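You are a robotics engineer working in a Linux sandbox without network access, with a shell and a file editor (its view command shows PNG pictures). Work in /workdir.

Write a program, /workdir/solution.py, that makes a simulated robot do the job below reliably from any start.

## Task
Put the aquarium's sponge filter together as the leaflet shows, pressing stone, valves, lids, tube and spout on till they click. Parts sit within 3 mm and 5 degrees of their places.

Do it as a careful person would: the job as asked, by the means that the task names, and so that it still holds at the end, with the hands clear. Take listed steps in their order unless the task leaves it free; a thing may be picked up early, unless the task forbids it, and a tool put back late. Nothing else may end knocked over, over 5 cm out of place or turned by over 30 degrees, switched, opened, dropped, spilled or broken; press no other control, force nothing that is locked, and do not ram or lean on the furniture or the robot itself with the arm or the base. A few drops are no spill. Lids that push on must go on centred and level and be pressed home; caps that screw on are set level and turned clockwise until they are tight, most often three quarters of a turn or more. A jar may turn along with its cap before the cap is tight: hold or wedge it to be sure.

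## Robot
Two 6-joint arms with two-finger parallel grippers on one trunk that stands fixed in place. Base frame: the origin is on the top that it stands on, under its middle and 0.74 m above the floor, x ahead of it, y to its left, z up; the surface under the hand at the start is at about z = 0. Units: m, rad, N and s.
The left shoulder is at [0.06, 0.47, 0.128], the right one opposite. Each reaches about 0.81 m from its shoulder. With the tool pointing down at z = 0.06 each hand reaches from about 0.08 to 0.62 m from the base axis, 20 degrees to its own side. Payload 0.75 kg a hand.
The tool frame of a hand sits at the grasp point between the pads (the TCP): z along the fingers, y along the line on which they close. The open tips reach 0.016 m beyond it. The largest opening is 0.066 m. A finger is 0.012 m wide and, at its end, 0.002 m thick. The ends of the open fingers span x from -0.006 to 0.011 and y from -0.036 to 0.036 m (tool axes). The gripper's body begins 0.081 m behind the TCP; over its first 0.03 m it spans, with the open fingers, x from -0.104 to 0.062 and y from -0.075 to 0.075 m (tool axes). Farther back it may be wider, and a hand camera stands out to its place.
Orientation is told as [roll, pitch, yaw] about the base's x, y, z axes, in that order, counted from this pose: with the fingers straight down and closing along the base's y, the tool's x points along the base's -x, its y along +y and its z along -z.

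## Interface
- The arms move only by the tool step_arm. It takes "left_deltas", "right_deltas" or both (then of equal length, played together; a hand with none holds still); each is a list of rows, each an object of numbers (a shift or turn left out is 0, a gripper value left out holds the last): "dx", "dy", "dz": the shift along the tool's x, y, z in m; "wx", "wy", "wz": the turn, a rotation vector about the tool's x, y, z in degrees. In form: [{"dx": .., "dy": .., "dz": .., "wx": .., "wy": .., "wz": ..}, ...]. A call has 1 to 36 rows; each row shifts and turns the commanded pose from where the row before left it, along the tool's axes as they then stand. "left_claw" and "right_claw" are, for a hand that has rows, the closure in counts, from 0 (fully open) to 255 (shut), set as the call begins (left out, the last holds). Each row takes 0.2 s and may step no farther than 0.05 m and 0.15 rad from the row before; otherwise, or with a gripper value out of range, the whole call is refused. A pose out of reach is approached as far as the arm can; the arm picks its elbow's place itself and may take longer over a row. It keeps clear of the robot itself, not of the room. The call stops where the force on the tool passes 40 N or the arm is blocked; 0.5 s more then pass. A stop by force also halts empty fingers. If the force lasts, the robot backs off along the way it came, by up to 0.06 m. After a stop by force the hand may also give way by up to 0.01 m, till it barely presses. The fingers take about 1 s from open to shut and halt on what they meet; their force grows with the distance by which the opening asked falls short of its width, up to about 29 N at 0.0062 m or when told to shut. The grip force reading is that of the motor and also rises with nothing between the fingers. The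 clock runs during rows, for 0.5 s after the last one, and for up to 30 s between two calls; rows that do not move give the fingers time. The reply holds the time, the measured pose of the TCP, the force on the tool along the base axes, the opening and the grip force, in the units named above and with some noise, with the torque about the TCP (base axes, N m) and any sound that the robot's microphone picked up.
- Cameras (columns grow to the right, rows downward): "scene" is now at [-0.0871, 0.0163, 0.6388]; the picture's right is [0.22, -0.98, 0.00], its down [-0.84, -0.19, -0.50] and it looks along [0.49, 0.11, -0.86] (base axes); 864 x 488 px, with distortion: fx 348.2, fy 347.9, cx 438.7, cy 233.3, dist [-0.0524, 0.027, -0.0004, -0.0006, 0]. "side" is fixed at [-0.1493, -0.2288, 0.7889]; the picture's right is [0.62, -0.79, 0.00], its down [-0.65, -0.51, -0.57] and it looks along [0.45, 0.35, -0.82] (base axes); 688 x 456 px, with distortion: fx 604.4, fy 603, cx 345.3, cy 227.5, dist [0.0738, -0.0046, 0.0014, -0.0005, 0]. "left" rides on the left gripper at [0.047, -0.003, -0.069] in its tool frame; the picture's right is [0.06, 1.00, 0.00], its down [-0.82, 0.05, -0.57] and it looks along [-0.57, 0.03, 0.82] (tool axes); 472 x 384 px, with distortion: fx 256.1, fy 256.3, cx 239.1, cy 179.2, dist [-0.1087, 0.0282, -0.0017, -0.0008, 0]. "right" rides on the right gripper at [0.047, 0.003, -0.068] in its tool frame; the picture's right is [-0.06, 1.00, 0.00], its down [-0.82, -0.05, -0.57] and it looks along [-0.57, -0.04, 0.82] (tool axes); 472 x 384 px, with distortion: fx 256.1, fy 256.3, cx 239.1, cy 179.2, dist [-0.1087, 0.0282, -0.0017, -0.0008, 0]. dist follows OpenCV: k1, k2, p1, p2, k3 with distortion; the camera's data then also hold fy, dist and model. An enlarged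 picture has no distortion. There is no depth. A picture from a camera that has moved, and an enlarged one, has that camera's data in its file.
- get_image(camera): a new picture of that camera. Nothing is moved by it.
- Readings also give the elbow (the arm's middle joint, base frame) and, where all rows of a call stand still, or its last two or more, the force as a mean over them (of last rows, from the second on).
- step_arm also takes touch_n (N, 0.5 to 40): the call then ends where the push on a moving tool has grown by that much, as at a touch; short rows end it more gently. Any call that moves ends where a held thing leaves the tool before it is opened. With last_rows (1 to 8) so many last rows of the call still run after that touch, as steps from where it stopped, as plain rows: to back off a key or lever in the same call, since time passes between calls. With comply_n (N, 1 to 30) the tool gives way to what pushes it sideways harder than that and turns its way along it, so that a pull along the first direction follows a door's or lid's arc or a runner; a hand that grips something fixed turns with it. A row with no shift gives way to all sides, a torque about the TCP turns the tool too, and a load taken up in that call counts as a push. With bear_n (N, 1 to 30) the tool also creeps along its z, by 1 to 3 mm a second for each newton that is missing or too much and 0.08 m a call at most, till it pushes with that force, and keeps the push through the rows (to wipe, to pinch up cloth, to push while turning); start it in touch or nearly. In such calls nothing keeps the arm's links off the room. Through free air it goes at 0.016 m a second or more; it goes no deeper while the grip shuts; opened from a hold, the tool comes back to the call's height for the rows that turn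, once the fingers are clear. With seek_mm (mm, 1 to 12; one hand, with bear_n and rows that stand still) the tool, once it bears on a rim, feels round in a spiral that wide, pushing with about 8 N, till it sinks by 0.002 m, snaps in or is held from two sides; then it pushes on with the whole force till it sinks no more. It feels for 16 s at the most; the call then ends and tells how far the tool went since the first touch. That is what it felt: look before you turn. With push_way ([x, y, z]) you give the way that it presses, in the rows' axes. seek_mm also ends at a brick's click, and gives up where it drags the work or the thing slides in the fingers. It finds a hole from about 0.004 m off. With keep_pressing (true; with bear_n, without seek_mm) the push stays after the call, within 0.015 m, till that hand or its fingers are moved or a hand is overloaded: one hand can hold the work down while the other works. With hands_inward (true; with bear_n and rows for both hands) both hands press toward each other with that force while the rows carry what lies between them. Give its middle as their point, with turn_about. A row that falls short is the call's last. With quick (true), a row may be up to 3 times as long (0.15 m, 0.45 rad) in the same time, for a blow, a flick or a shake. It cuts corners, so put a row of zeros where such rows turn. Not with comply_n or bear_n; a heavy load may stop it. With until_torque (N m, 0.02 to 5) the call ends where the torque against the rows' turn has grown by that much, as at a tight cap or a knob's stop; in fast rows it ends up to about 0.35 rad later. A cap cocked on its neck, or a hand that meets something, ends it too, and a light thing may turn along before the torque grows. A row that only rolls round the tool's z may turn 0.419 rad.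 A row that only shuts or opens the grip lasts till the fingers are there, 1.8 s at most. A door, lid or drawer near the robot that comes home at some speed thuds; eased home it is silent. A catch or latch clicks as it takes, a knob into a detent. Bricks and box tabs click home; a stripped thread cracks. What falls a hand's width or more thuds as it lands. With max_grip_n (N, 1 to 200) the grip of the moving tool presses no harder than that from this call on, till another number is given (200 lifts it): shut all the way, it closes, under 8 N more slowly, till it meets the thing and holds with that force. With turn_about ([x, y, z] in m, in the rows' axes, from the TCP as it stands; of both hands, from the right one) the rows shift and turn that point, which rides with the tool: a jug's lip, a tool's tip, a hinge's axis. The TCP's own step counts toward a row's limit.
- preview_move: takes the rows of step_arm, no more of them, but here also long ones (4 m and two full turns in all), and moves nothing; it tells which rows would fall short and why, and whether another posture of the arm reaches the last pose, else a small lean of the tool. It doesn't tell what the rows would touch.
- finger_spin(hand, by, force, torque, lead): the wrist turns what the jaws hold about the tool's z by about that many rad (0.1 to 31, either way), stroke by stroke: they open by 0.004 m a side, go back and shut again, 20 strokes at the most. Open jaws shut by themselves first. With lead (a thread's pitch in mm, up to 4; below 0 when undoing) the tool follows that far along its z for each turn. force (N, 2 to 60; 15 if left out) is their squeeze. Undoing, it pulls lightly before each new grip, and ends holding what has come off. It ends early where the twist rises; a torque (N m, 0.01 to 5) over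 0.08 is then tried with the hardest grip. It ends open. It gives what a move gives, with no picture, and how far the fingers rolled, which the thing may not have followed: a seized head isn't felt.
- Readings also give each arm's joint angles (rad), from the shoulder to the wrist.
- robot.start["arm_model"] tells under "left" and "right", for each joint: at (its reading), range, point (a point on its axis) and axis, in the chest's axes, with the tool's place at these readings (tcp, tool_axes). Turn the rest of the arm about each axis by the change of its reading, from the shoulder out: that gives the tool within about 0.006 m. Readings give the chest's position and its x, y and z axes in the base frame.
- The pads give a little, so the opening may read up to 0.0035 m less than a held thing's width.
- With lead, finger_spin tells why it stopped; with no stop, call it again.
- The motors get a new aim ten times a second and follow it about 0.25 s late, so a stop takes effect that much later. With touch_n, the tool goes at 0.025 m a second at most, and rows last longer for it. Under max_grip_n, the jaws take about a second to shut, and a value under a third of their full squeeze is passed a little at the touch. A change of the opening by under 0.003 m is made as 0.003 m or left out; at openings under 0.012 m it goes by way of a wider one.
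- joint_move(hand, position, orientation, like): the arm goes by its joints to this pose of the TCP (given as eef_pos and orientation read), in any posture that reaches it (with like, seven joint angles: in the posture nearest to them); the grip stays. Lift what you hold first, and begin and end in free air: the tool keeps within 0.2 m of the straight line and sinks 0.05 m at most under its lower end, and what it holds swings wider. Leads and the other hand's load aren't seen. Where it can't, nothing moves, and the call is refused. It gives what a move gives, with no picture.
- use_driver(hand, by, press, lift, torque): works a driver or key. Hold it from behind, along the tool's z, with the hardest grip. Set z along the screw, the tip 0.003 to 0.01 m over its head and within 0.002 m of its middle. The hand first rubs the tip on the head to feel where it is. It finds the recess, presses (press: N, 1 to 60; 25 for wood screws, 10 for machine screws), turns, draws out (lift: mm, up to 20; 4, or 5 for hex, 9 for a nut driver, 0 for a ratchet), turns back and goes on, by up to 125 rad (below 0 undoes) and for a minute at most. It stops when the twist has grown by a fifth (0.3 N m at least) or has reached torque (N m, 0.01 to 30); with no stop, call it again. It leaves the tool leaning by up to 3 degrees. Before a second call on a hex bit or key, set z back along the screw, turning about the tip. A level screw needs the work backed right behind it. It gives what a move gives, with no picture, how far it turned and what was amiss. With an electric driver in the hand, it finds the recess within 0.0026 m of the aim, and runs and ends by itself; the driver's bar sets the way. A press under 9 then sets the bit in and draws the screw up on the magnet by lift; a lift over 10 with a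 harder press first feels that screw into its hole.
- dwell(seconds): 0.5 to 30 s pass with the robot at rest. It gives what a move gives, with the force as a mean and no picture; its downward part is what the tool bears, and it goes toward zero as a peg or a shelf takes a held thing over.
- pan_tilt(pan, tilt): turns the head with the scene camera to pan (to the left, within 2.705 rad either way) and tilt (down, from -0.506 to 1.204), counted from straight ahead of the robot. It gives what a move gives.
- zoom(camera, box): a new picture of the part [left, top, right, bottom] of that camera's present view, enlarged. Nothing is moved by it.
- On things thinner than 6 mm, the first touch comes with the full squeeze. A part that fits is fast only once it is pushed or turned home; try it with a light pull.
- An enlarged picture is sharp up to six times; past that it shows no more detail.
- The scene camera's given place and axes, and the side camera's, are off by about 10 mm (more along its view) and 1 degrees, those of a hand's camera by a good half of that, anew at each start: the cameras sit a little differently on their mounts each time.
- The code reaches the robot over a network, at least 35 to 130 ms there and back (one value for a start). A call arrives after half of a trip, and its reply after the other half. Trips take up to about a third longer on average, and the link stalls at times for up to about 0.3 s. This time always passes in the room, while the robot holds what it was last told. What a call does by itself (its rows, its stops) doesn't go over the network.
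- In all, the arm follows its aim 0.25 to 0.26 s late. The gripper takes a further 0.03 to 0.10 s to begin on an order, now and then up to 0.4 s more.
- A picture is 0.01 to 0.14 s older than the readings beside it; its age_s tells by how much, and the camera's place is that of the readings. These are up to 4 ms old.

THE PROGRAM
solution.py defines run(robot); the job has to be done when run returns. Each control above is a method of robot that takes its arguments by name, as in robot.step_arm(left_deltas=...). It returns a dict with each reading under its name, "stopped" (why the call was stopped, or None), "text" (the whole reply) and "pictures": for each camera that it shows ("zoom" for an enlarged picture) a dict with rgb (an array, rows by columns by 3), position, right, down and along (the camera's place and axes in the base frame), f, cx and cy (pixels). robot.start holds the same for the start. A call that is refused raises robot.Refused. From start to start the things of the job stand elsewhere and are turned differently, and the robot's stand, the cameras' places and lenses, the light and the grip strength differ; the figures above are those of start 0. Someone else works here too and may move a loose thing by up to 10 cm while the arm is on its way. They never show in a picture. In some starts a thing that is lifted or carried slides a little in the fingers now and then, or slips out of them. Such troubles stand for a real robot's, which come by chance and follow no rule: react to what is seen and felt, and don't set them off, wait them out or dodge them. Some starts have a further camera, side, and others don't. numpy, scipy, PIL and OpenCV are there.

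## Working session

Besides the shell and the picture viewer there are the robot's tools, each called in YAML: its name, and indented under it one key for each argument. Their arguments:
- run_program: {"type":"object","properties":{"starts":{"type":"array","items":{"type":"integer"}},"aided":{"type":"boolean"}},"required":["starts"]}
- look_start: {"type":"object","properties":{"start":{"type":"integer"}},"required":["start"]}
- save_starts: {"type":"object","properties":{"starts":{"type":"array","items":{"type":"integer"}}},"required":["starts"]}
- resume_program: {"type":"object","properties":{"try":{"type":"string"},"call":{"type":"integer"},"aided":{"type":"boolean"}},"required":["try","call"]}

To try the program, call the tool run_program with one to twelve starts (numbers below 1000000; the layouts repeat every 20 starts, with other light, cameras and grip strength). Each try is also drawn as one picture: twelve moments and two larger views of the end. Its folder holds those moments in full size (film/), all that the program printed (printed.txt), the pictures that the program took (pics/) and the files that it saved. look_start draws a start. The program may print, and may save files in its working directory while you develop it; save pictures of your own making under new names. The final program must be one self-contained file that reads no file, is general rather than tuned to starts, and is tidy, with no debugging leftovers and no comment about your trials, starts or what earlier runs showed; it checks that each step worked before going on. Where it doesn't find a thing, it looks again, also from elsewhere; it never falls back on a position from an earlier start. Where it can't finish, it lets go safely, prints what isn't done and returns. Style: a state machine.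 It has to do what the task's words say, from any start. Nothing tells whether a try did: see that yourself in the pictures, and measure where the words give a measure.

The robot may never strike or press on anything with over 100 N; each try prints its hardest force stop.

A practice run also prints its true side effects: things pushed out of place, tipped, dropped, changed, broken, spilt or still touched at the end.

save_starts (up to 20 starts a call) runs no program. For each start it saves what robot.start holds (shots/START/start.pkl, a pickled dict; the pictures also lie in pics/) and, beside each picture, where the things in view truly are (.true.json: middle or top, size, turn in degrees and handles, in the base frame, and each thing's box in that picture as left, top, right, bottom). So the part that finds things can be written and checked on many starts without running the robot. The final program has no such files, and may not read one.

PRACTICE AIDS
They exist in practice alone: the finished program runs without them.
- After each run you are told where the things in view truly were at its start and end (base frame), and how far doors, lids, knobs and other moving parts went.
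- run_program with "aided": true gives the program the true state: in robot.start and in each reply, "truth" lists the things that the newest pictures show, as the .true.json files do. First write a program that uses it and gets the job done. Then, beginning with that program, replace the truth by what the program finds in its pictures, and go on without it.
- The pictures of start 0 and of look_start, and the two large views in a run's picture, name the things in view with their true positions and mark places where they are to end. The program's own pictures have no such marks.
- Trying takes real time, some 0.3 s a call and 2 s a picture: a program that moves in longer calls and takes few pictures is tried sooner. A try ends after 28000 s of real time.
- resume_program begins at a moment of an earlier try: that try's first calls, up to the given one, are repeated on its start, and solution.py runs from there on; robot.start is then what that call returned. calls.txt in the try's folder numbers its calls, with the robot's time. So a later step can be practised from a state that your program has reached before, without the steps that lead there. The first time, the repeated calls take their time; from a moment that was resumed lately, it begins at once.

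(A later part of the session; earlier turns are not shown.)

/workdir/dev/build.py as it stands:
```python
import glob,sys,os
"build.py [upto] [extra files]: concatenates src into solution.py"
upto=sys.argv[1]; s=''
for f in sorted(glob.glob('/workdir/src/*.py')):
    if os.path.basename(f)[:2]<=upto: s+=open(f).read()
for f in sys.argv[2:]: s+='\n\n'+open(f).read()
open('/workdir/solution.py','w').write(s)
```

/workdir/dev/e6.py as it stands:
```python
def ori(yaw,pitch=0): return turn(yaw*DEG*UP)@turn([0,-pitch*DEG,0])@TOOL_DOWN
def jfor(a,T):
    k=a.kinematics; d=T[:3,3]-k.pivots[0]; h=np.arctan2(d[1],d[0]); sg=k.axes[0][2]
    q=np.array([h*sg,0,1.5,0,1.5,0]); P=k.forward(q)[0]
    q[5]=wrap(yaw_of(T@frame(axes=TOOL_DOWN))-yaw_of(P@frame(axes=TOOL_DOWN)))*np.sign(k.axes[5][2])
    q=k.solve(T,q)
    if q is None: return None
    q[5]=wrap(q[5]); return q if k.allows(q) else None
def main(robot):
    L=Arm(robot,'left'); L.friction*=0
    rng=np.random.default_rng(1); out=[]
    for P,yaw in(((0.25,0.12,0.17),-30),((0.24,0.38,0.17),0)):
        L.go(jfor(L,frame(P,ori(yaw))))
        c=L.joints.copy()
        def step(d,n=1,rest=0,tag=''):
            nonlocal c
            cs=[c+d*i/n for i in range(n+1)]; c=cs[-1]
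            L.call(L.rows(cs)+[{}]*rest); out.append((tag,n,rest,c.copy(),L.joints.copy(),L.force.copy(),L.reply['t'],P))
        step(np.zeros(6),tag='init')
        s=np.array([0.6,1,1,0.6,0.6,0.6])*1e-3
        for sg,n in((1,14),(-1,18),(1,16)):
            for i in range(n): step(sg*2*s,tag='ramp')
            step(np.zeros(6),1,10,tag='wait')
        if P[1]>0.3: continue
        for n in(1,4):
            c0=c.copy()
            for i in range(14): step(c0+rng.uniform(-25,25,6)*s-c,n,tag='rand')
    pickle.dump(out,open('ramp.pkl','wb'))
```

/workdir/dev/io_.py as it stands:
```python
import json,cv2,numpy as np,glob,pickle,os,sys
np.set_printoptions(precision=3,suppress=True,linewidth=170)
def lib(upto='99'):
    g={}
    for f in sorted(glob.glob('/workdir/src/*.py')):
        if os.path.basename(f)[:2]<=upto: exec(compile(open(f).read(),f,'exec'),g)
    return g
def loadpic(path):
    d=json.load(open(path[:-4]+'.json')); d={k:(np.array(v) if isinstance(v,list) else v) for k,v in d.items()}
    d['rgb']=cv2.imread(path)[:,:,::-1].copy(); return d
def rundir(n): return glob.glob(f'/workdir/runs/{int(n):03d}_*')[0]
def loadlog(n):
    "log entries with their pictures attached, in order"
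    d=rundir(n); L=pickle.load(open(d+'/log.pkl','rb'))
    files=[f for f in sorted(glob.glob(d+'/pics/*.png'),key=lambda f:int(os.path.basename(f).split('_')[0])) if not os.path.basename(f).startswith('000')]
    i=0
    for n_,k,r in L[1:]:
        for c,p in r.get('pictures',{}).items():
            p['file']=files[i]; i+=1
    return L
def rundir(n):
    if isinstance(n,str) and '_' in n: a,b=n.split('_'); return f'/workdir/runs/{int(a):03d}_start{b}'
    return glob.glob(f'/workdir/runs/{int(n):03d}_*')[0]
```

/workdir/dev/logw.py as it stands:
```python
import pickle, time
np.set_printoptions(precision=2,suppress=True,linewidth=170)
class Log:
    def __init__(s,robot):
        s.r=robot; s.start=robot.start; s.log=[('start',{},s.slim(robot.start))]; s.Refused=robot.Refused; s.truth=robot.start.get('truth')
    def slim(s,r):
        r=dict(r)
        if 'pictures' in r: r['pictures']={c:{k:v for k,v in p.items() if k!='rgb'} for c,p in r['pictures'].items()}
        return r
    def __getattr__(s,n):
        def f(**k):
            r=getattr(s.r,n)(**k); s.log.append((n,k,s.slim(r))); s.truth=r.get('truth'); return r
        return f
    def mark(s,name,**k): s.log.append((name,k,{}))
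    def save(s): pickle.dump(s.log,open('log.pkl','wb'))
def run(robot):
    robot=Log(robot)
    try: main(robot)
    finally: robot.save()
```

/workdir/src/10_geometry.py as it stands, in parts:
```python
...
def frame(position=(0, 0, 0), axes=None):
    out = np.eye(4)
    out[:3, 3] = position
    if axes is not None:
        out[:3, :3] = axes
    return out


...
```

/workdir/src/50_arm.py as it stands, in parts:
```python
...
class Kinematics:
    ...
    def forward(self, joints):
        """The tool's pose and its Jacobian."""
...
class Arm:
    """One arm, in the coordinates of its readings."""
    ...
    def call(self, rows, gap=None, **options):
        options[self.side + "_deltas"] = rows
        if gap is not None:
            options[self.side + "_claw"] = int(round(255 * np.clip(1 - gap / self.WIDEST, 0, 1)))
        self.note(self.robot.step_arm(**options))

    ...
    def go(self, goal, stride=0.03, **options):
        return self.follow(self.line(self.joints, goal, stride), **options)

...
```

```bash
cd /workdir && python3 - <<'E'
import pickle,numpy as np
np.set_printoptions(precision=1,suppress=True,linewidth=170)
L=pickle.load(open('runs/006_start0/log.pkl','rb'))
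for n,k,r in L[0:20]:
    rows=k.get('left_deltas',[])
    print(len(rows),np.array(list(rows[-1].values()))*[1000,1000,1000,17.45,17.45,17.45] if rows and rows[-1] else '',r['t'],np.array(r['left_eef_pos'])*1000,np.array(r['left_orientation'])*1000,np.array(r['left_joint angles'])*1000)
print(L[5][2]['text'])
print(L[5][2]['left_eef_pos'],L[5][2]['left_orientation'],L[5][2]['left_joint angles'])
E
head -8 runs/006_start0/calls.txt | cut -c1-400
python3 - <<'E'
import pickle,numpy as np
np.set_printoptions(precision=1,suppress=True,linewidth=170)
L=pickle.load(open('/workdir/runs/003_start0/log.pkl','rb'))
for n,k,r in L[0:70]:
    rows=k.get('left_deltas',[])
    if rows: print(len(rows),{a:round(b,4) for a,b in rows[0].items() if abs(b)>1e-6} if len(rows)<3 else '',r['t'],np.array(r['left_eef_pos'])*1000,np.array(r['left_orientation'])*1000,np.array(r['left_joint angles'])*1000)
E
```

```text
0  0.0 [338.4  97.5 212.9] [17. 14. -7.] [ 929.  398.    0. 1068.    2. 1698.  920.]
5 [ 17.9  -3.1   8.6   2.   -3.9 103.3] 1.6 [254.2 121.8 167.1] [   5.    5. -517.] [1063.  152.    0. 1583.   -2. 1415.  546.]
1 [0. 0. 0. 0. 0. 0.] 2.4 [253.8 122.6 166.4] [   5.    5. -519.] [1063.  148.    0. 1588.   -2. 1412.  545.]
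1 [ 0.9 -0.3  1.4 -1.7  5.1 -0.2] 3.1 [252.7 122.3 165.9] [   5.    5. -522.] [1066.  148.    0. 1590.   -2. 1410.  545.]
1 [ 0.9 -0.3  1.4 -1.7  5.  -0.2] 4.0 [251.1 122.9 165.6] [   7.   12. -522.] [1068.  148.    0. 1592.    0. 1415.  545.]
1 [ 0.9 -0.3  1.4 -1.7  5.  -0.2] 5.0 [249.7 122.5 165. ] [   7.   12. -524.] [1072.  148.    0. 1593.    0. 1414.  546.]
1 [ 0.9 -0.3  1.4 -1.7  5.  -0.2] 5.7 [249.4 122.4 165. ] [   7.   12. -524.] [1072.  148.    0. 1593.    2. 1414.  546.]
1 [ 0.9 -0.3  1.4 -1.7  5.  -0.2] 6.5 [247.9 123.1 164.9] [  11.   19. -525.] [1073.  148.    0. 1593.    2. 1421.  548.]
1 [ 0.9 -0.3  1.4 -1.8  5.  -0.2] 7.2 [246.8 122.8 164.7] [  11.   19. -525.] [1077.  148.    0. 1593.    2. 1421.  550.]
1 [ 0.9 -0.3  1.4 -1.8  5.  -0.2] 8.0 [246.2 122.3 164.8] [  11.   19. -525.] [1079.  148.    0. 1595.    2. 1421.  552.]
1 [ 0.9 -0.3  1.4 -1.8  5.  -0.2] 8.7 [245.2 122.2 164.3] [  11.   21. -525.] [1080.  148.    0. 1595.    2. 1421.  553.]
1 [ 0.9 -0.3  1.4 -1.8  5.  -0.2] 9.4 [243.5 122.7 161.4] [  14.   35. -524.] [1080.  155.    0. 1597.    7. 1428.  555.]
1 [ 0.9 -0.3  1.4 -1.8  5.  -0.2] 10.2 [242.8 122.  160.9] [  14.   35. -526.] [1084.  157.    0. 1597.    7. 1426.  557.]
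1 [ 0.9 -0.3  1.4 -1.8  5.  -0.2] 10.9 [242.  121.5 160.5] [  14.   35. -526.] [1086.  157.    0. 1597.    7. 1426.  559.]
1 [ 0.9 -0.2  1.4 -1.8  5.  -0.2] 11.7 [240.3 121.8 159.3] [  17.   42. -525.] [1089.  159.    0. 1599.    7. 1428.  562.]
1 [ 0.9 -0.2  1.4 -1.8  5.  -0.2] 12.5 [238.6 122.6 157. ] [  19.   52. -523.] [1089.  162.    0. 1604.   12. 1431.  562.]
1 [ 0.9 -0.2  1.4 -1.9  5.  -0.2] 13.3 [238.3 123.1 155.9] [  21.   54. -524.] [1089.  162.    0. 1606.   12. 1431.  562.]
11  16.0 [238.1 123.2 155.5] [  21.   56. -524.] [1091.  162.    0. 1607.   12. 1431.  562.]
1 [-0.9  0.2 -1.4  1.9 -5.   0.2] 16.8 [237.9 123.7 155.5] [  23.   58. -524.] [1091.  164.    0. 1607.   12. 1433.  562.]
1 [-0.9  0.2 -1.4  1.8 -5.   0.2] 17.5 [238.5 124.2 155.5] [  26.   56. -525.] [1091.  164.    0. 1607.    9. 1433.  562.]
t: 5.0
left_eef_pos: [0.2497, 0.1225, 0.165]
left_orientation: [0.007, 0.012, -0.524]
left_ft_force: [1.4, -2.4, -0.5]
left_wrist_torque: [-0.08, -0.11, -0.08]
left_finger_gap: 0.0659
left_finger_force: 0.1
left_joint angles: [1.072, 0.148, 0.0, 1.593, 0.0, 1.414, 0.546]
left_elbow: [0.1091, 0.379, 0.4161]
right_eef_pos: [0.3163, -0.1562, 0.2589]
right_orientation: [-0.014, 0.016, 0.007]
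right_ft_force: [-0.9, -0.2, -0.8]
right_wrist_torque: [0.08, 0.0, 0.02]
right_finger_gap: 0.0659
right_finger_force: 0.1
right_joint angles: [0.885, 0.182, 0.0, 1.234, 0.003, 1.747, 0.878]
right_elbow: [0.1318, -0.383, 0.412]
left joints allow a turn about the tool's z of: [3.491, -2.443]
chest position: [0.0, 0.0, 0.1281]
chest axes: [[1.0, 0.0, 0.0], [0.0, 1.0, 0.0], [0.0, 0.0, 1.0]]
head pan, tilt: [0.22, 1.042]
[0.2497, 0.1225, 0.165] [0.007, 0.012, -0.524] [1.072, 0.148, 0.0, 1.593, 0.0, 1.414, 0.546]
1 1.6 s step_arm
2 2.4 s step_arm
3 3.1 s step_arm
4 4.0 s step_arm
5 5.0 s step_arm
6 5.7 s step_arm
7 6.5 s step_arm
8 7.2 s step_arm
8  4.1 [221.   98.2 115.1] [    3.    11. -1039.] [1164.  216.    0. 1672.   -2. 1267.  126.]
1 {} 4.9 [221.   98.5 114.8] [    4.    11. -1040.] [1164.  215.    0. 1674.   -3. 1265.  124.]
1 {} 5.6 [221.   98.5 114.8] [    4.    11. -1040.] [1164.  215.    0. 1674.   -3. 1265.  124.]
1 {} 6.4 [220.9  98.6 114.8] [    5.    11. -1040.] [1164.  215.    0. 1674.   -3. 1264.  124.]
1 {'dx': -0.001, 'dy': 0.0017} 9.7 [220.6  99.1 115.2] [    5.    12. -1045.] [1164.  213.    0. 1676.   -3. 1265.  119.]
1 {'dx': -0.001, 'dy': 0.0017} 10.4 [221.7  99.6 115.1] [    5.    12. -1047.] [1161.  213.    0. 1676.   -3. 1265.  113.]
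1 {'dx': -0.001, 'dy': 0.0017} 11.2 [222.8 100.8 115.2] [    5.    14. -1047.] [1157.  213.    0. 1676.   -3. 1269.  110.]
1 {'dx': -0.001, 'dy': 0.0017} 11.9 [224.5 101.7 115.5] [    5.    16. -1047.] [1152.  213.    0. 1676.   -3. 1271.  105.]
1 {'dx': -0.001, 'dy': 0.0017} 12.7 [226.9 101.3 117.6] [    5.    12. -1047.] [1148.  213.    0. 1669.   -3. 1274.  101.]
1 {'dx': 0.001, 'dy': -0.0017} 13.4 [227.1 101.1 117.9] [    5.    10. -1047.] [1148.  213.    0. 1667.   -3. 1274.  101.]
1 {'dx': 0.001, 'dy': -0.0017} 14.2 [227.1 101.1 117.9] [    5.    10. -1047.] [1148.  213.    0. 1667.   -3. 1274.  101.]
1 {'dx': 0.001, 'dy': -0.0017} 14.9 [225.1 100.1 117.8] [    5.    11. -1049.] [1152.  213.    0. 1667.   -3. 1274.  105.]
1 {'dx': 0.001, 'dy': -0.0017} 15.7 [223.  100.  117.9] [    5.    11. -1049.] [1157.  211.    0. 1670.   -3. 1272.  108.]
1 {'dx': 0.001, 'dy': -0.0017} 16.4 [220.8 100.  117.4] [    5.    11. -1049.] [1162.  208.    0. 1676.   -3. 1271.  113.]
1 {'dx': 0.0017, 'dy': 0.001} 17.1 [220.7 100.1 118.2] [    4.     9. -1049.] [1162.  204.    0. 1677.   -3. 1269.  113.]
1 {'dx': 0.0017, 'dy': 0.001} 17.9 [219.8 102.3 117.2] [    5.     9. -1049.] [1162.  199.    0. 1688.   -3. 1265.  113.]
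1 {'dx': 0.0017, 'dy': 0.001} 18.6 [218.8 104.3 117.5] [    5.     9. -1049.] [1162.  192.    0. 1696.   -3. 1262.  115.]
1 {'dx': 0.0017, 'dy': 0.001} 19.4 [218.2 106.1 117.7] [    5.    11. -1049.] [1162.  187.    0. 1705.   -3. 1262.  115.]
1 {'dx': 0.0017, 'dy': 0.001} 20.1 [218.4 108.1 116.7] [    5.    11. -1047.] [1161.  183.    0. 1714.   -3. 1257.  113.]
1 {'dx': -0.0017, 'dy': -0.001} 20.9 [218.5 108.3 116.7] [    5.    11. -1047.] [1159.  182.    0. 1714.   -3. 1257.  112.]
1 {'dx': -0.0017, 'dy': -0.001} 21.6 [218.4 108.5 117.4] [    5.    12. -1047.] [1159.  182.    0. 1710.   -3. 1262.  112.]
1 {'dx': -0.0017, 'dy': -0.001} 22.4 [218.7 108.  117.9] [    5.    11. -1047.] [1159.  182.    0. 1709.   -3. 1262.  112.]
1 {'dx': -0.0017, 'dy': -0.001} 23.1 [219.6 105.9 120.2] [    4.     3. -1047.] [1159.  182.    0. 1702.   -3. 1264.  112.]
1 {'dx': -0.0017, 'dy': -0.001} 23.9 [219.8 104.2 121.1] [    3.     2. -1049.] [1161.  185.    0. 1693.   -3. 1265.  112.]
1 {'dz': -0.002} 24.7 [219.7 104.2 122. ] [    3.     4. -1049.] [1161.  185.    0. 1691.   -3. 1271.  112.]
1 {'dz': -0.002} 25.4 [220.1 103.7 124. ] [    3.     5. -1049.] [1161.  187.    0. 1682.   -3. 1278.  112.]
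1 {'dz': -0.002} 26.2 [219.6 104.  124.7] [    5.     9. -1049.] [1161.  187.    0. 1681.   -3. 1285.  112.]
1 {'dz': -0.002} 26.9 [219.5 104.5 125.6] [    5.    12. -1049.] [1161.  187.    0. 1677.   -3. 1292.  112.]
1 {'dz': -0.002} 27.7 [219.5 104.6 126.4] [    5.    14. -1049.] [1161.  187.    0. 1674.   -3. 1297.  112.]
1 {'dz': 0.002} 28.4 [219.6 104.4 126.7] [    5.    14. -1049.] [1161.  187.    0. 1674.   -3. 1297.  112.]
1 {'dz': 0.002} 29.2 [220.  103.3 126.9] [    5.     7. -1049.] [1161.  187.    0. 1674.   -3. 1292.  112.]
1 {'dz': 0.002} 29.9 [220.4 101.9 126.9] [    4.     0. -1049.] [1161.  187.    0. 1674.   -3. 1283.  112.]
1 {'dz': 0.002} 30.7 [221.  100.9 126.4] [    3.    -3. -1049.] [1161.  187.    0. 1674.   -3. 1278.  112.]
1 {'dz': 0.002} 31.4 [221.3 100.1 125.7] [    3.   -10. -1049.] [1161.  188.    0. 1676.   -3. 1269.  113.]
```

```bash
cd /workdir && python3 - <<'E'
s=open('dev/e6.py').read()
a=s.index('def main')
s=s[:a]+'''def main(robot):
    L=Arm(robot,'left'); L.friction*=0
    L.go(jfor(L,frame((0.25,0.12,0.17),ori(-60))))
    def step(tag,row,n=1):
        L.call([row]*n+[{}]*2); J=L.kinematics.forward(L.joints)[1]
        tau=J.T@np.r_[L.force,L.reply['left_wrist_torque']]
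        out.append((tag,L.reading[:3,3]*1000,np.array(L.reply['left_joint angles'])[Kinematics.JOINTS]*1000,tau,L.force))
    out=[]
    for i in range(4): step('zero',{})
    for i in range(10): step('tiny',{'dz':1e-5*(-1)**i})
    for i in range(20): step('z-0.2',{'dz':-2e-4})
    for i in range(20): step('y0.2',{'dy':2e-4})
    for i in range(15): step('wy1',{'wy':0.0573})
    for i in range(10): step('y0.2x5',{'dy':2e-4},5)
    pickle.dump(out,open('ramp.pkl','wb'))
'''
open('dev/e7.py','w').write(s)
E
python3 dev/build.py 59 dev/logw.py dev/e7.py
```

```text
(no output)
```

run_program:
  starts: [0]

```text
start 0: the program ran to its end; ended at 101 s after 80 calls; force stops 0; side effects: none; picture: runs/007_start0/film.png
truly, at the start (base frame, m): weighted filter foot middle [0.22, 0.1, 0.019], turned -10.0 degrees; ceramic block middle [0.374, 0.174, 0.018], turned 22.0 degrees; black coarse sponge middle [0.362, 0.347, 0.037], turned -90.0 degrees; ceramic block middle [0.306, -0.028, 0.022], turned -86.0 degrees; blue fine sponge middle [0.366, -0.075, 0.037], turned -86.0 degrees; strainer lid middle [0.312, 0.413, 0.052], turned -90.0 degrees; strainer lid middle [0.32, -0.144, 0.052], turned -86.0 degrees; air stone middle [0.24, 0.417, 0.019], turned -90.0 degrees; lift tube middle [0.242, -0.05, 0.074], turned -86.0 degrees; outlet spout middle [0.239, -0.131, 0.028], turned -86.0 degrees; air valve middle [0.237, 0.355, 0.021], turned -90.0 degrees; check valve middle [0.24, 0.293, 0.023], turned -90.0 degrees; rinsing tray middle [0.305, -0.086, 0.011], turned -86.0 degrees; filter leaflet middle [0.635, 0.16, 0.133], turned -93.0 degrees; small parts tray middle [0.3, 0.355, 0.006], turned -90.0 degrees
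truly, at the end (base frame, m): weighted filter foot middle [0.22, 0.1, 0.019], turned -10.0 degrees; ceramic block middle [0.374, 0.174, 0.018], turned 22.0 degrees; black coarse sponge middle [0.362, 0.347, 0.037], turned -90.0 degrees; ceramic block middle [0.306, -0.028, 0.022], turned -86.0 degrees; blue fine sponge middle [0.366, -0.075, 0.037], turned -86.0 degrees; strainer lid middle [0.312, 0.413, 0.052], turned -90.0 degrees; strainer lid middle [0.32, -0.144, 0.052], turned -86.0 degrees; air stone middle [0.24, 0.417, 0.019], turned -90.0 degrees; lift tube middle [0.242, -0.05, 0.074], turned -86.0 degrees; outlet spout middle [0.239, -0.131, 0.028], turned -86.0 degrees; air valve middle [0.237, 0.355, 0.021], turned -90.0 degrees; check valve middle [0.24, 0.293, 0.023], turned -90.0 degrees; rinsing tray middle [0.305, -0.086, 0.011], turned -86.0 degrees; small parts tray middle [0.3, 0.355, 0.006], turned -90.0 degrees; filter leaflet middle [0.635, 0.16, 0.133], turned -93.0 degrees
```

```bash
cd /workdir && python3 - <<'E'
import pickle,numpy as np
np.set_printoptions(precision=2,suppress=True,linewidth=170)
for t in pickle.load(open('runs/007_start0/ramp.pkl','rb')): print(t[0],t[1],t[2].astype(int),t[3])
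E
```

```text
zero [252.8 121.  167.6] [1068  152 1581   -5 1417   35] [-0.37  0.06 -3.18 -0.19 -2.23  0.13]
zero [252.6 121.2 167.5] [1068  152 1581   -5 1417   35] [-0.25 -0.38 -3.09 -0.13 -1.95  0.13]
zero [252.4 121.3 167.5] [1070  150 1581   -5 1417   35] [-0.34 -0.12 -2.95 -0.19 -1.97  0.08]
zero [252.3 121.3 167.5] [1070  150 1583   -5 1417   35] [-0.41 -0.31 -3.05 -0.19 -1.96  0.11]
tiny [252.2 121.4 167.5] [1070  150 1583   -5 1417   35] [-0.5   0.25 -2.44 -0.26 -1.8   0.1 ]
tiny [252.1 121.5 167.5] [1070  150 1583   -5 1417   35] [ 0.06 -0.04 -2.36 -0.01 -1.59  0.08]
tiny [252.1 121.5 167.6] [1070  150 1583   -5 1417   33] [-0.12  0.13 -1.69 -0.08 -1.19  0.1 ]
tiny [252.  121.6 167.7] [1070  148 1585   -5 1417   33] [-0.32  0.13 -2.07 -0.14 -1.51  0.09]
tiny [251.9 121.6 167.7] [1070  148 1585   -5 1417   33] [-0.2   0.02 -2.14 -0.13 -1.5   0.06]
tiny [251.8 121.6 167.8] [1070  148 1585   -5 1417   33] [-0.3   0.54 -1.66 -0.15 -1.45  0.11]
tiny [251.8 121.7 167.8] [1070  148 1585   -5 1417   33] [-0.02  0.03 -1.84 -0.   -1.3   0.09]
tiny [251.7 121.7 167.9] [1070  148 1585   -5 1417   33] [ 0.28  0.22 -1.49  0.11 -1.14  0.08]
tiny [251.6 121.7 167.9] [1070  148 1585   -5 1417   33] [-0.43  0.08 -1.67 -0.19 -1.19  0.08]
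tiny [251.6 121.8 167.9] [1070  147 1585   -5 1417   33] [-0.2  -0.2  -1.73 -0.12 -1.1   0.09]
z-0.2 [251.5 121.8 168. ] [1070  147 1585   -5 1417   33] [-0.09  0.86 -0.46 -0.04 -0.83  0.08]
z-0.2 [251.5 121.8 168.2] [1070  147 1585   -5 1417   33] [-0.06  0.52  0.83 -0.06  0.25  0.05]
z-0.2 [251.1 121.5 168.2] [1072  147 1585   -3 1417   33] [-0.07  0.37 -0.39 -0.11 -0.39 -0.02]
z-0.2 [251.  121.4 168.2] [1072  147 1585   -3 1417   33] [-0.07  0.23 -0.55 -0.08 -0.42  0.02]
z-0.2 [251.  121.4 168.3] [1072  147 1585   -3 1417   33] [-0.02  0.47  0.32 -0.03  0.    0.  ]
z-0.2 [250.8 121.6 168.5] [1072  147 1585   -3 1419   33] [0.14 1.24 1.45 0.03 0.29 0.06]
z-0.2 [250.9 121.5 168.7] [1072  147 1585   -3 1419   33] [-0.01  0.98  1.07 -0.05  0.18  0.04]
z-0.2 [250.7 121.4 168.9] [1072  147 1583   -3 1419   33] [-0.25  0.55  0.69 -0.13  0.14  0.06]
z-0.2 [250.6 121.4 169. ] [1072  147 1583   -3 1419   33] [-0.18  0.71 -0.06 -0.13 -0.53  0.03]
z-0.2 [250.6 121.3 169.1] [1072  147 1583   -3 1419   33] [-0.17  0.56 -0.42 -0.13 -0.7   0.03]
z-0.2 [250.6 121.3 169.2] [1072  145 1583   -3 1419   33] [-0.11  0.95 -0.05 -0.06 -0.61  0.01]
z-0.2 [250.4 121.4 169.4] [1073  145 1583   -3 1421   33] [-0.5   1.04  0.14 -0.33 -0.56 -0.02]
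z-0.2 [250.4 121.3 169.4] [1073  145 1583   -3 1421   33] [-0.23  0.68  0.01 -0.13 -0.44  0.01]
z-0.2 [250.2 121.5 169.5] [1073  145 1583   -3 1422   31] [-0.01  0.48 -1.56  0.09 -1.29  0.13]
z-0.2 [250.3 121.4 169.6] [1073  145 1583   -3 1422   31] [ 0.07  0.73 -0.86  0.07 -0.95  0.09]
z-0.2 [250.3 121.4 169.8] [1073  145 1583   -3 1421   31] [-0.04  0.66 -0.87  0.05 -0.96  0.11]
z-0.2 [250.3 121.4 169.9] [1073  145 1583   -3 1421   31] [-0.19  0.63 -0.58 -0.05 -0.75  0.1 ]
z-0.2 [250.4 121.3 170.2] [1073  143 1583   -3 1421   30] [ 0.6   0.71 -0.5   0.35 -0.74  0.11]
z-0.2 [250.5 121.3 170.4] [1073  143 1583   -3 1422   30] [-0.44  1.11  1.04 -0.2   0.05  0.07]
z-0.2 [250.5 121.2 170.6] [1073  143 1581   -3 1422   30] [0.1  1.23 1.26 0.08 0.13 0.09]
y0.2 [250.4 121.2 170.7] [1073  143 1581   -3 1422   30] [-0.29  0.71  0.01 -0.1  -0.44  0.08]
y0.2 [250.3 121.3 170.7] [1073  143 1581   -3 1422   30] [ 0.07  0.73 -0.13  0.07 -0.59  0.07]
y0.2 [250.3 121.2 170.8] [1073  143 1581   -3 1422   30] [ 0.18  0.89  0.26  0.12 -0.39  0.11]
y0.2 [250.3 121.2 171. ] [1073  143 1581   -3 1422   30] [ 0.15  0.6  -0.03  0.11 -0.43  0.1 ]
y0.2 [250.3 121.2 171.1] [1073  143 1581   -3 1422   30] [-0.09  0.88 -0.23 -0.   -0.62  0.15]
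y0.2 [250.5 121.2 171.3] [1073  141 1581   -3 1422   30] [ 0.23  0.88  0.34  0.17 -0.3   0.14]
y0.2 [250.5 121.1 171.4] [1073  141 1580   -3 1422   28] [ 0.46  0.62 -0.1   0.27 -0.45  0.1 ]
y0.2 [250.5 121.1 171.5] [1073  141 1580   -3 1422   28] [-0.29  0.54  0.07 -0.1  -0.26  0.09]
y0.2 [250.5 121.2 171.7] [1073  141 1580   -3 1424   26] [0.45 0.76 1.07 0.34 0.27 0.13]
y0.2 [250.6 121.2 171.8] [1073  141 1580   -3 1424   26] [ 0.01  0.33  0.16  0.05 -0.    0.12]
y0.2 [250.3 121.4 172.2] [1073  141 1580   -3 1424   26] [0.11 0.49 0.36 0.12 0.07 0.14]
y0.2 [250.4 121.4 172.3] [1072  141 1580   -3 1424   26] [0.38 0.77 0.51 0.28 0.02 0.14]
y0.2 [250.5 121.4 172.4] [1072  141 1580   -3 1424   26] [0.52 0.65 0.47 0.36 0.06 0.14]
y0.2 [250.5 121.4 172.5] [1072  141 1580   -3 1424   26] [ 0.11  0.5   0.27  0.16 -0.    0.16]
y0.2 [250.6 121.4 172.6] [1072  141 1580   -3 1424   26] [ 0.28  0.39 -0.18  0.19 -0.28  0.1 ]
y0.2 [250.7 121.3 172.6] [1072  141 1580   -3 1422   24] [ 0.23 -0.    0.02  0.18  0.11  0.09]
y0.2 [251.4 121.5 172.9] [1070  141 1578   -3 1424   23] [0.34 0.98 1.49 0.22 0.45 0.08]
y0.2 [251.5 121.4 173. ] [1070  141 1578   -3 1424   23] [0.2  1.1  1.25 0.14 0.23 0.08]
y0.2 [251.6 121.4 173.1] [1070  141 1578   -3 1424   23] [0.22 0.78 0.9  0.19 0.13 0.1 ]
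y0.2 [251.6 121.5 173.3] [1070  140 1578   -3 1424   23] [0.15 0.92 1.38 0.13 0.41 0.09]
wy1 [252.5 121.8 173.1] [1068  140 1578   -3 1424   19] [ 0.31  0.93  0.4   0.19 -0.27  0.13]
wy1 [252.6 121.8 173.2] [1068  140 1578   -3 1424   19] [ 0.24  0.22  0.16  0.2  -0.08  0.15]
wy1 [252.6 121.8 173.3] [1066  140 1578   -3 1424   19] [ 0.25  0.64  0.28  0.15 -0.19  0.12]
wy1 [251.7 123.  173.4] [1066  140 1576   -2 1431   19] [-0.11  0.3  -0.07  0.07 -0.1   0.09]
wy1 [251.8 122.9 173.5] [1066  140 1576   -2 1431   19] [ 0.1   0.25 -0.24  0.21 -0.2   0.09]
wy1 [251.8 122.9 173.5] [1066  140 1576   -2 1431   19] [ 0.45  0.12 -0.15  0.32 -0.08  0.08]
wy1 [251.9 122.9 173.6] [1066  140 1576   -2 1431   19] [-0.12  0.4   0.08  0.07 -0.09  0.08]
wy1 [251.7 124.2 173.7] [1066  140 1576   -5 1436   19] [-0.12  0.95  2.25  0.02  0.99  0.01]
wy1 [251.7 124.1 173.9] [1066  140 1576   -5 1438   19] [-0.51  0.59  1.78 -0.15  0.86 -0.03]
wy1 [251.8 124.  174. ] [1066  140 1574   -5 1438   19] [-0.06  0.84  2.06  0.04  0.95 -0.01]
wy1 [251.8 123.9 174.1] [1066  140 1574   -5 1438   19] [-0.01  0.71  2.05  0.05  1.04 -0.03]
wy1 [251.9 123.8 174.2] [1066  140 1574   -5 1438   19] [-0.58  0.81  1.75 -0.24  0.74  0.01]
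wy1 [251.9 123.6 174.3] [1066  140 1574   -5 1438   19] [-0.39  0.11  1.17 -0.18  0.76  0.02]
wy1 [251.4 124.3 174.3] [1066  141 1571   -2 1445   19] [0.2  1.16 3.51 0.08 1.92 0.1 ]
wy1 [251.7 123.9 174.7] [1066  143 1569   -2 1445   19] [-0.19  1.25  3.59 -0.1   1.85  0.1 ]
y0.2x5 [252.1 124.1 175.1] [1065  143 1567   -2 1447   16] [-0.01  0.67  3.07 -0.01  1.75  0.11]
y0.2x5 [253.5 124.7 175.2] [1061  143 1567   -2 1447   14] [0.06 0.57 2.84 0.01 1.64 0.11]
y0.2x5 [254.1 125.1 175.5] [1059  143 1566   -2 1449   12] [0.18 0.62 2.91 0.09 1.68 0.14]
y0.2x5 [254.5 125.2 175.5] [1058  143 1566   -2 1449   10] [0.26 0.48 2.16 0.12 1.35 0.16]
y0.2x5 [256.  125.8 175.6] [1054  143 1564   -2 1449    7] [ 0.68 -0.12  0.79  0.33  0.72  0.09]
y0.2x5 [257.3 126.3 175.8] [1051  143 1564   -2 1449    3] [0.44 0.73 2.73 0.18 1.57 0.09]
y0.2x5 [257.5 126.2 175.9] [1051  145 1564   -2 1449    3] [0.35 0.38 2.36 0.17 1.52 0.13]
y0.2x5 [259.3 126.8 176. ] [1045  145 1562   -2 1447   -2] [0.21 0.26 1.37 0.17 0.81 0.13]
y0.2x5 [260.1 127.2 176. ] [1044  145 1562   -2 1447   -3] [0.5  0.42 1.99 0.25 1.12 0.09]
y0.2x5 [260.9 127.6 176.1] [1040  145 1562   -2 1447   -7] [-0.04  0.07  1.4  -0.02  1.03  0.11]
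```

```bash
cd /workdir/dev && python3 an2.py
```

```text
5_0 {'left': (array([ 5.6, -0.5, -2.6,  1.9,  2.3, -6.7]), np.float64(0.98)), 'right': (array([ 2.8, -1. , -1.4, -4.6, -6.1, 10.9]), np.float64(0.98))}
0.66 [189.9  99.9 175.2] err [-5.6  5.5  6.5] [-1.8  6.4  2. ] dq [-50.8 -20.9   9.1 116.8  22.7 -30.5] q6 1.24
0.65 [219.5 131.2 176.1] err [-5.8  5.6  5.9] [-2.9  6.6  2. ] dq [-60.8 -23.8  15.9 127.7  18.4 -45.3] q6 -0.45
0.68 [253.5 104.1 175.9] err [-5.7  6.5  6.5] [-2.9  6.3  1.8] dq [-54.  -25.2  16.9 120.7  19.6 -35.4] q6 -1.88
0.70 [203.4  69.8 174.1] err [-4.4  6.6  6.8] [-1.9  6.3  1.8] dq [-50.3 -23.7  15.5 115.2  18.7 -29.7] q6 2.27
0.70 [199.7 137.9 234.2] err [-6.6  6.9  6.2] [-2.7  6.8  0.8] dq [-62.6 -26.6  16.3 127.4  18.7 -43.4] q6 0.12
0.63 [190.  150.3 140.3] err [-2.8  6.1  3.5] [-2.5  6.7  2.9] dq [-72.7 -22.4  12.1 152.   18.7 -74.2] q6 0.18
0.66 [208.3 122.  148.8] err [-6.2  5.3  6.3] [-2.6  6.4  2.5] dq [-54.8 -26.1  17.6 123.3  16.3 -38.8] q6 0.12
0.66 [209.6 121.4 146.8] err [-6.4  5.5  6.3] [-2.6  6.3  2.5] dq [-53.9 -27.   18.8 122.3  15.5 -38.2] q6 0.12
0.67 [212.  122.6 145.6] err [-6.   5.2  6.1] [-2.7  6.4  2.5] dq [-55.8 -25.6  17.5 124.6  15.5 -41.4] q6 0.11
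0.66 [208.8 123.1 145.4] err [-6.2  5.4  5.9] [-2.7  6.4  2.6] dq [-55.3 -26.4  19.  123.6  14.4 -40.3] q6 0.12
0.67 [205.  122.6 147.2] err [-5.9  5.1  6.5] [-2.6  6.4  2.5] dq [-55.7 -25.1  15.1 124.4  17.7 -41.3] q6 0.12
0.66 [206.6 125.5 146.3] err [-6.   5.1  6.1] [-2.6  6.4  2.5] dq [-56.  -24.9  16.5 124.2  16.5 -41.6] q6 0.12
0.66 [206.6 128.8 142.8] err [-6.   5.6  5.9] [-2.8  6.4  2.6] dq [-57.4 -27.6  20.2 125.2  13.2 -43.3] q6 0.12
0.67 [205.6 126.  146.7] err [-6.3  5.4  6.1] [-2.7  6.4  2.5] dq [-55.5 -26.8  18.4 124.   15.1 -41.1] q6 0.12
0.67 [210.6 120.5 148.6] err [-6.4  5.7  5.9] [-2.6  6.3  2.6] dq [-54.  -27.3  19.  122.8  14.3 -37.8] q6 0.12
0.67 [208.9 122.6 148.4] err [-5.9  5.4  5.9] [-2.6  6.5  2.5] dq [-56.4 -25.5  17.  124.6  15.7 -41.5] q6 0.13
0.66 [208.7 122.6 146.2] err [-6.7  5.8  6.4] [-2.7  6.4  2.6] dq [-54.3 -28.4  19.6 123.5  15.2 -38.4] q6 0.11
5_3 {'left': (array([ 4. ,  2.7, -8.9,  1.4, -3.4, -4.1]), np.float64(0.97)), 'right': (array([ 5.2, -1. , -7.3,  0.5, -0.4, 12.1]), np.float64(0.99))}
0.70 [233.4  86.8 176.3] err [-4.2 -6.2 -0.6] [-2.1 -0.5 -0.3] dq [ 11.9 -11.4  18.4   6.8 -44.2   6.5] q6 1.15
0.71 [262.  114.  175.3] err [-2.4 -5.2 -0.5] [-2.1 -0.1 -0.2] dq [  3.8 -10.   16.1  16.  -38.3  -2.3] q6 -0.52
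0.68 [297.4  90.1 176.7] err [-1.6 -4.9 -0.6] [-1.8 -0.2 -0.3] dq [  2.7  -8.7  15.3  13.9 -35.6  -4.3] q6 -1.95
0.72 [249.7  56.2 176.8] err [-3.4 -6.1 -0.9] [-1.9 -0.7 -0.3] dq [ 11.   -9.7  18.    2.8 -42.7   5.8] q6 2.19
0.72 [241.6 119.7 234.7] err [-2.8 -5.7 -0.5] [-2.2 -0.1 -0.3] dq [  4.8 -10.6  16.2  16.4 -39.8  -0.5] q6 0.04
0.69 [235.7 131.4 139.2] err [-2.9 -5.2  1. ] [-2.  -0.2 -0.1] dq [  7.6  -8.8  13.2  11.9 -38.2   2.5] q6 0.06
0.70 [248.4 104.1 146.4] err [-3.  -5.6 -0.9] [-2.2 -0.2 -0.1] dq [  5.6 -10.2  17.8  15.2 -42.5   0.2] q6 0.04
0.69 [252.3 104.3 145.9] err [-2.8 -5.3 -0.7] [-2.2 -0.2 -0.1] dq [  4.6 -11.   18.5  15.8 -42.2  -1.3] q6 0.03
0.69 [254.7 103.3 145.7] err [-2.5 -4.8 -0.3] [-2.3  0.  -0.1] dq [  1.6 -12.2  18.9  19.7 -41.3  -5.7] q6 0.03
0.69 [252.5 103.8 145.7] err [-2.9 -5.4 -0.7] [-2.1 -0.2 -0.1] dq [  5.3 -10.7  18.2  14.9 -42.2   0.3] q6 0.04
0.69 [249.8 102.6 147.4] err [-2.9 -5.5 -1. ] [-2.2 -0.2 -0.1] dq [  5.1 -10.3  18.4  15.3 -42.9  -0.6] q6 0.04
0.69 [247.4 109.5 144. ] err [-2.8 -5.3 -0.5] [-2.2 -0.  -0.1] dq [  3.5 -10.6  16.9  18.1 -40.5  -3.1] q6 0.03
0.68 [249.1 108.4 146.9] err [-2.7 -5.2 -0.7] [-2.2 -0.  -0.1] dq [  3.4 -10.6  17.7  18.  -41.2  -3.4] q6 0.03
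0.69 [249.3 105.3 147.1] err [-2.8 -5.2 -0.8] [-2.1 -0.1 -0.1] dq [  4.2 -10.3  17.7  16.2 -41.1  -1.8] q6 0.04
0.69 [249.5 103.6 146.8] err [-3.  -5.5 -1. ] [-2.1 -0.2 -0.1] dq [  6.1  -9.9  17.9  14.2 -42.2   0.6] q6 0.04
0.70 [250.  101.1 149.5] err [-3.  -5.4 -0.7] [-2.1 -0.2 -0.1] dq [  5.5 -10.4  17.8  15.1 -41.7   0.2] q6 0.04
0.69 [249.9 103.5 146.4] err [-3.  -5.6 -1.1] [-2.1 -0.2 -0.1] dq [  5.8  -9.9  18.3  14.9 -43.2   0.6] q6 0.04
5_8 {'left': (array([-5.5,  1.8, -0.6, -8.2,  0. ,  0.6]), np.float64(0.93)), 'right': (array([-3.3,  1.7,  4.9, -4.1, -3.7,  0.3]), np.float64(0.99))}
0.63 [260.1 104.6 173.9] err [1.5 7.2 0.9] [0.  2.8 5.9] dq [-32.7  -4.2   3.8  43.5  22.9  65.2] q6 1.07
0.61 [294.9 138.  174. ] err [-0.2  7.3  0.6] [-0.6  2.7  5.9] dq [-32.8  -8.5  10.1  46.   16.5  64.5] q6 -0.61
0.58 [323.7 109.4 177.2] err [-0.2  7.1  1. ] [-0.4  2.7  5.6] dq [-29.   -6.4   7.2  43.8  20.1  67.2] q6 -2.03
0.68 [274.9  77.1 175.9] err [1.6 7.1 1.2] [0.1 2.7 5.8] dq [-29.3  -3.9   2.6  40.5  23.9  70.5] q6 2.12
0.67 [272.6 145.5 234.1] err [0.1 7.6 0.6] [-0.6  2.7  5.5] dq [-35.5 -10.4  12.   46.8  15.   62.4] q6 -0.05
0.58 [261.8 154.6 138.1] err [ 1.2  7.4 -1.4] [-1.3  4.   6. ] dq [-41.3  -6.4  11.   61.2  14.1  45.8] q6 -0.07
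0.62 [278.  125.2 145. ] err [0.2 8.1 1.2] [-0.5  2.7  6.1] dq [-33.6 -12.3  14.   45.8  14.6  62.5] q6 -0.04
0.62 [282.  125.9 147. ] err [0.1 7.5 0.9] [-0.6  2.7  6. ] dq [-32.6 -10.8  13.1  45.7  13.6  63.1] q6 -0.05
0.61 [285.  127.1 146.5] err [0.  7.6 0.8] [-0.6  2.7  6. ] dq [-32.4 -11.   13.5  45.4  13.5  63.6] q6 -0.05
0.61 [284.  125.3 146.6] err [-0.2  7.4  0.7] [-0.6  2.7  6. ] dq [-31.5 -10.8  13.5  45.2  13.4  64.3] q6 -0.06
0.63 [279.  126.8 148.7] err [0.1 7.7 0.9] [-0.5  2.7  6. ] dq [-33.1 -10.8  12.6  46.1  14.9  62.6] q6 -0.05
0.62 [279.1 129.3 148.2] err [0.1 7.5 1.1] [-0.5  2.7  6. ] dq [-33.2 -10.3  11.4  46.4  16.1  62.6] q6 -0.05
0.62 [279.  131.6 145.8] err [-0.1  7.7  0.9] [-0.5  2.7  6.1] dq [-32.4 -11.3  13.1  45.1  14.9  64.3] q6 -0.06
0.62 [278.1 129.2 146.4] err [0.3 7.2 0.8] [-0.5  2.7  6.1] dq [-32.9  -8.7  10.4  45.8  15.9  63.1] q6 -0.05
0.63 [278.2 126.2 147.2] err [-0.1  7.4  0.9] [-0.5  2.7  6. ] dq [-31.9 -10.6  12.5  45.3  14.9  64.3] q6 -0.05
0.63 [277.4 126.8 150.3] err [0.1 7.6 0.7] [-0.5  2.7  6. ] dq [-32.7 -11.   13.7  45.5  13.5  63.8] q6 -0.05
0.61 [278.  127.8 146. ] err [-0.1  7.4  0.8] [-0.4  2.6  6.1] dq [-31.9 -10.   12.2  45.   15.   64.4] q6 -0.05
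```

```bash
cd /workdir/dev && python3 - <<'E'
from io_ import *
globals().update(lib('59'))
np.set_printoptions(precision=3)
s=pickle.load(open('../shots/0/start.pkl','rb')); K=Kinematics(s,'left')
print(K.pivots,K.axes,K.limits,K.home,K.tool,sep='\n')
for i in range(20):
    t=json.load(open(glob.glob(f'../shots/{i}/pics/*scene.true.json')[0])); t=t if isinstance(t,list) else t['things']
    d={}
    for x in t: d.setdefault(x['name'],[]).append(x)
    f=d['weighted filter foot'][0]; rl=lambda c:np.hypot(c[0]-0.06,c[1]-0.47); rr=lambda c:np.hypot(c[0]-0.06,c[1]+0.47)
    lf=d.get('filter leaflet',[{}])[0]; cer=max(d['ceramic block'],key=lambda x:x['centre'][1])
    print(i,'foot',f['centre'][:2],f['yaw'],'rL %.2f rR %.2f'%(rl(f['centre']),rr(f['centre'])),'tray',d['rinsing tray'][0]['centre'][:2],d['rinsing tray'][0]['yaw'],'tube rL %.2f'%rl(d['lift tube'][0]['centre']),'cer',cer['centre'][:2],'leaf',lf.get('centre'),lf.get('yaw'),lf.get('size'))
E
```

```text
[[0.06  0.47  0.08 ]
 [0.06  0.47  0.128]
 [0.163 0.333 0.382]
 [0.282 0.174 0.402]
 [0.341 0.094 0.413]
 [0.34  0.096 0.308]]
[[ 0.     0.    -1.   ]
 [ 0.801  0.599  0.   ]
 [ 0.801  0.599  0.   ]
 [-0.596  0.796 -0.104]
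 [ 0.801  0.599 -0.001]
 [ 0.015 -0.018  1.   ]]
[[-3.054  3.054]
 [-1.815  1.222]
 [ 0.035  3.107]
 [-3.054  3.054]
 [-1.833  2.199]
 [-3.054  3.054]]
[0.928 0.398 1.068 0.001 1.698 0.92 ]
[[-1.     0.008 -0.014  0.339]
 [ 0.007  1.     0.018  0.098]
 [ 0.014  0.018 -1.     0.213]
 [ 0.     0.     0.     1.   ]]
0 foot [0.22, 0.1] -10.0 rL 0.40 rR 0.59 tray [0.305, -0.086] -86.0 tube rL 0.55 cer [0.374, 0.174] leaf [0.635, 0.16, 0.133] -93.0 [0.42, 0.193, 0.265]
1 foot [0.25, 0.181] -133.0 rL 0.35 rR 0.68 tray [0.3, -0.05] -91.0 tube rL 0.51 cer [0.399, 0.185] leaf [0.634, 0.214, 0.133] -94.0 [0.42, 0.193, 0.265]
2 foot [0.187, 0.067] -78.0 rL 0.42 rR 0.55 tray [0.256, -0.148] -90.0 tube rL 0.59 cer [0.363, 0.067] leaf [0.553, 0.205, 0.133] -83.0 [0.42, 0.193, 0.265]
3 foot [0.264, 0.083] -41.0 rL 0.44 rR 0.59 tray [0.3, -0.145] -90.0 tube rL 0.60 cer [0.284, 0.243] leaf [0.585, 0.052, 0.133] -104.0 [0.42, 0.193, 0.265]
4 foot [0.259, 0.134] 100.0 rL 0.39 rR 0.64 tray [0.305, -0.083] -89.0 tube rL 0.55 cer [0.413, 0.123] leaf [0.622, 0.139, 0.133] -90.0 [0.42, 0.193, 0.265]
5 foot [0.26, 0.132] 52.0 rL 0.39 rR 0.63 tray [0.3, -0.095] -90.0 tube rL 0.56 cer [0.4, 0.175] leaf [0.58, 0.053, 0.133] -96.0 [0.42, 0.193, 0.265]
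6 foot [0.202, 0.064] 16.0 rL 0.43 rR 0.55 tray [0.256, -0.167] -93.0 tube rL 0.61 cer [0.255, 0.197] leaf [0.59, -0.041, 0.133] -91.0 [0.42, 0.193, 0.265]
7 foot [0.221, 0.133] -162.0 rL 0.37 rR 0.62 tray [0.301, -0.06] -91.0 tube rL 0.52 cer [0.365, 0.173] leaf [0.592, 0.065, 0.133] -90.0 [0.42, 0.193, 0.265]
8 foot [0.293, 0.105] -1.0 rL 0.43 rR 0.62 tray [0.301, -0.084] -93.0 tube rL 0.54 cer [0.366, 0.22] leaf [0.599, 0.087, 0.133] -90.0 [0.42, 0.193, 0.265]
9 foot [0.223, 0.124] 41.0 rL 0.38 rR 0.62 tray [0.305, -0.086] -91.0 tube rL 0.55 cer [0.412, 0.143] leaf [0.618, 0.068, 0.133] -92.0 [0.42, 0.193, 0.265]
10 foot [0.26, 0.061] 88.0 rL 0.46 rR 0.57 tray [0.3, -0.145] -90.0 tube rL 0.60 cer [0.378, 0.078] leaf [0.6, 0.082, 0.133] -82.0 [0.42, 0.193, 0.265]
11 foot [0.242, 0.105] -158.0 rL 0.41 rR 0.60 tray [0.3, -0.095] -90.0 tube rL 0.56 cer [0.295, 0.292] leaf [0.597, 0.201, 0.133] -76.0 [0.42, 0.193, 0.265]
12 foot [0.17, 0.06] -4.0 rL 0.42 rR 0.54 tray [0.25, -0.145] -90.0 tube rL 0.59 cer [0.35, 0.078] leaf [0.564, 0.122, 0.133] -95.0 [0.42, 0.193, 0.265]
13 foot [0.247, 0.132] -152.0 rL 0.39 rR 0.63 tray [0.3, -0.095] -90.0 tube rL 0.56 cer [0.392, 0.138] leaf [0.615, 0.221, 0.133] -82.0 [0.42, 0.193, 0.265]
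14 foot [0.319, 0.085] 174.0 rL 0.46 rR 0.61 tray [0.3, -0.095] -90.0 tube rL 0.56 cer [0.366, 0.19] leaf [0.627, 0.002, 0.133] -85.0 [0.42, 0.193, 0.265]
15 foot [0.342, 0.1] 13.0 rL 0.47 rR 0.64 tray [0.3, -0.095] -90.0 tube rL 0.56 cer [0.305, 0.297] leaf [0.574, 0.049, 0.133] -84.0 [0.42, 0.193, 0.265]
16 foot [0.191, 0.172] -178.0 rL 0.33 rR 0.66 tray [0.301, -0.101] -91.0 tube rL 0.56 cer [0.289, 0.292] leaf [0.641, 0.048, 0.133] -91.0 [0.42, 0.193, 0.265]
17 foot [0.239, 0.102] -19.0 rL 0.41 rR 0.60 tray [0.299, -0.09] -93.0 tube rL 0.55 cer [0.405, 0.164] leaf [0.592, 0.199, 0.133] -98.0 [0.42, 0.193, 0.265]
18 foot [0.278, 0.122] 6.0 rL 0.41 rR 0.63 tray [0.304, -0.079] -93.0 tube rL 0.54 cer [0.428, 0.18] leaf [0.601, 0.17, 0.133] -91.0 [0.42, 0.193, 0.265]
19 foot [0.323, 0.081] -91.0 rL 0.47 rR 0.61 tray [0.3, -0.145] -90.0 tube rL 0.60 cer [0.418, 0.102] leaf [0.616, 0.016, 0.133] -86.0 [0.42, 0.193, 0.265]
```

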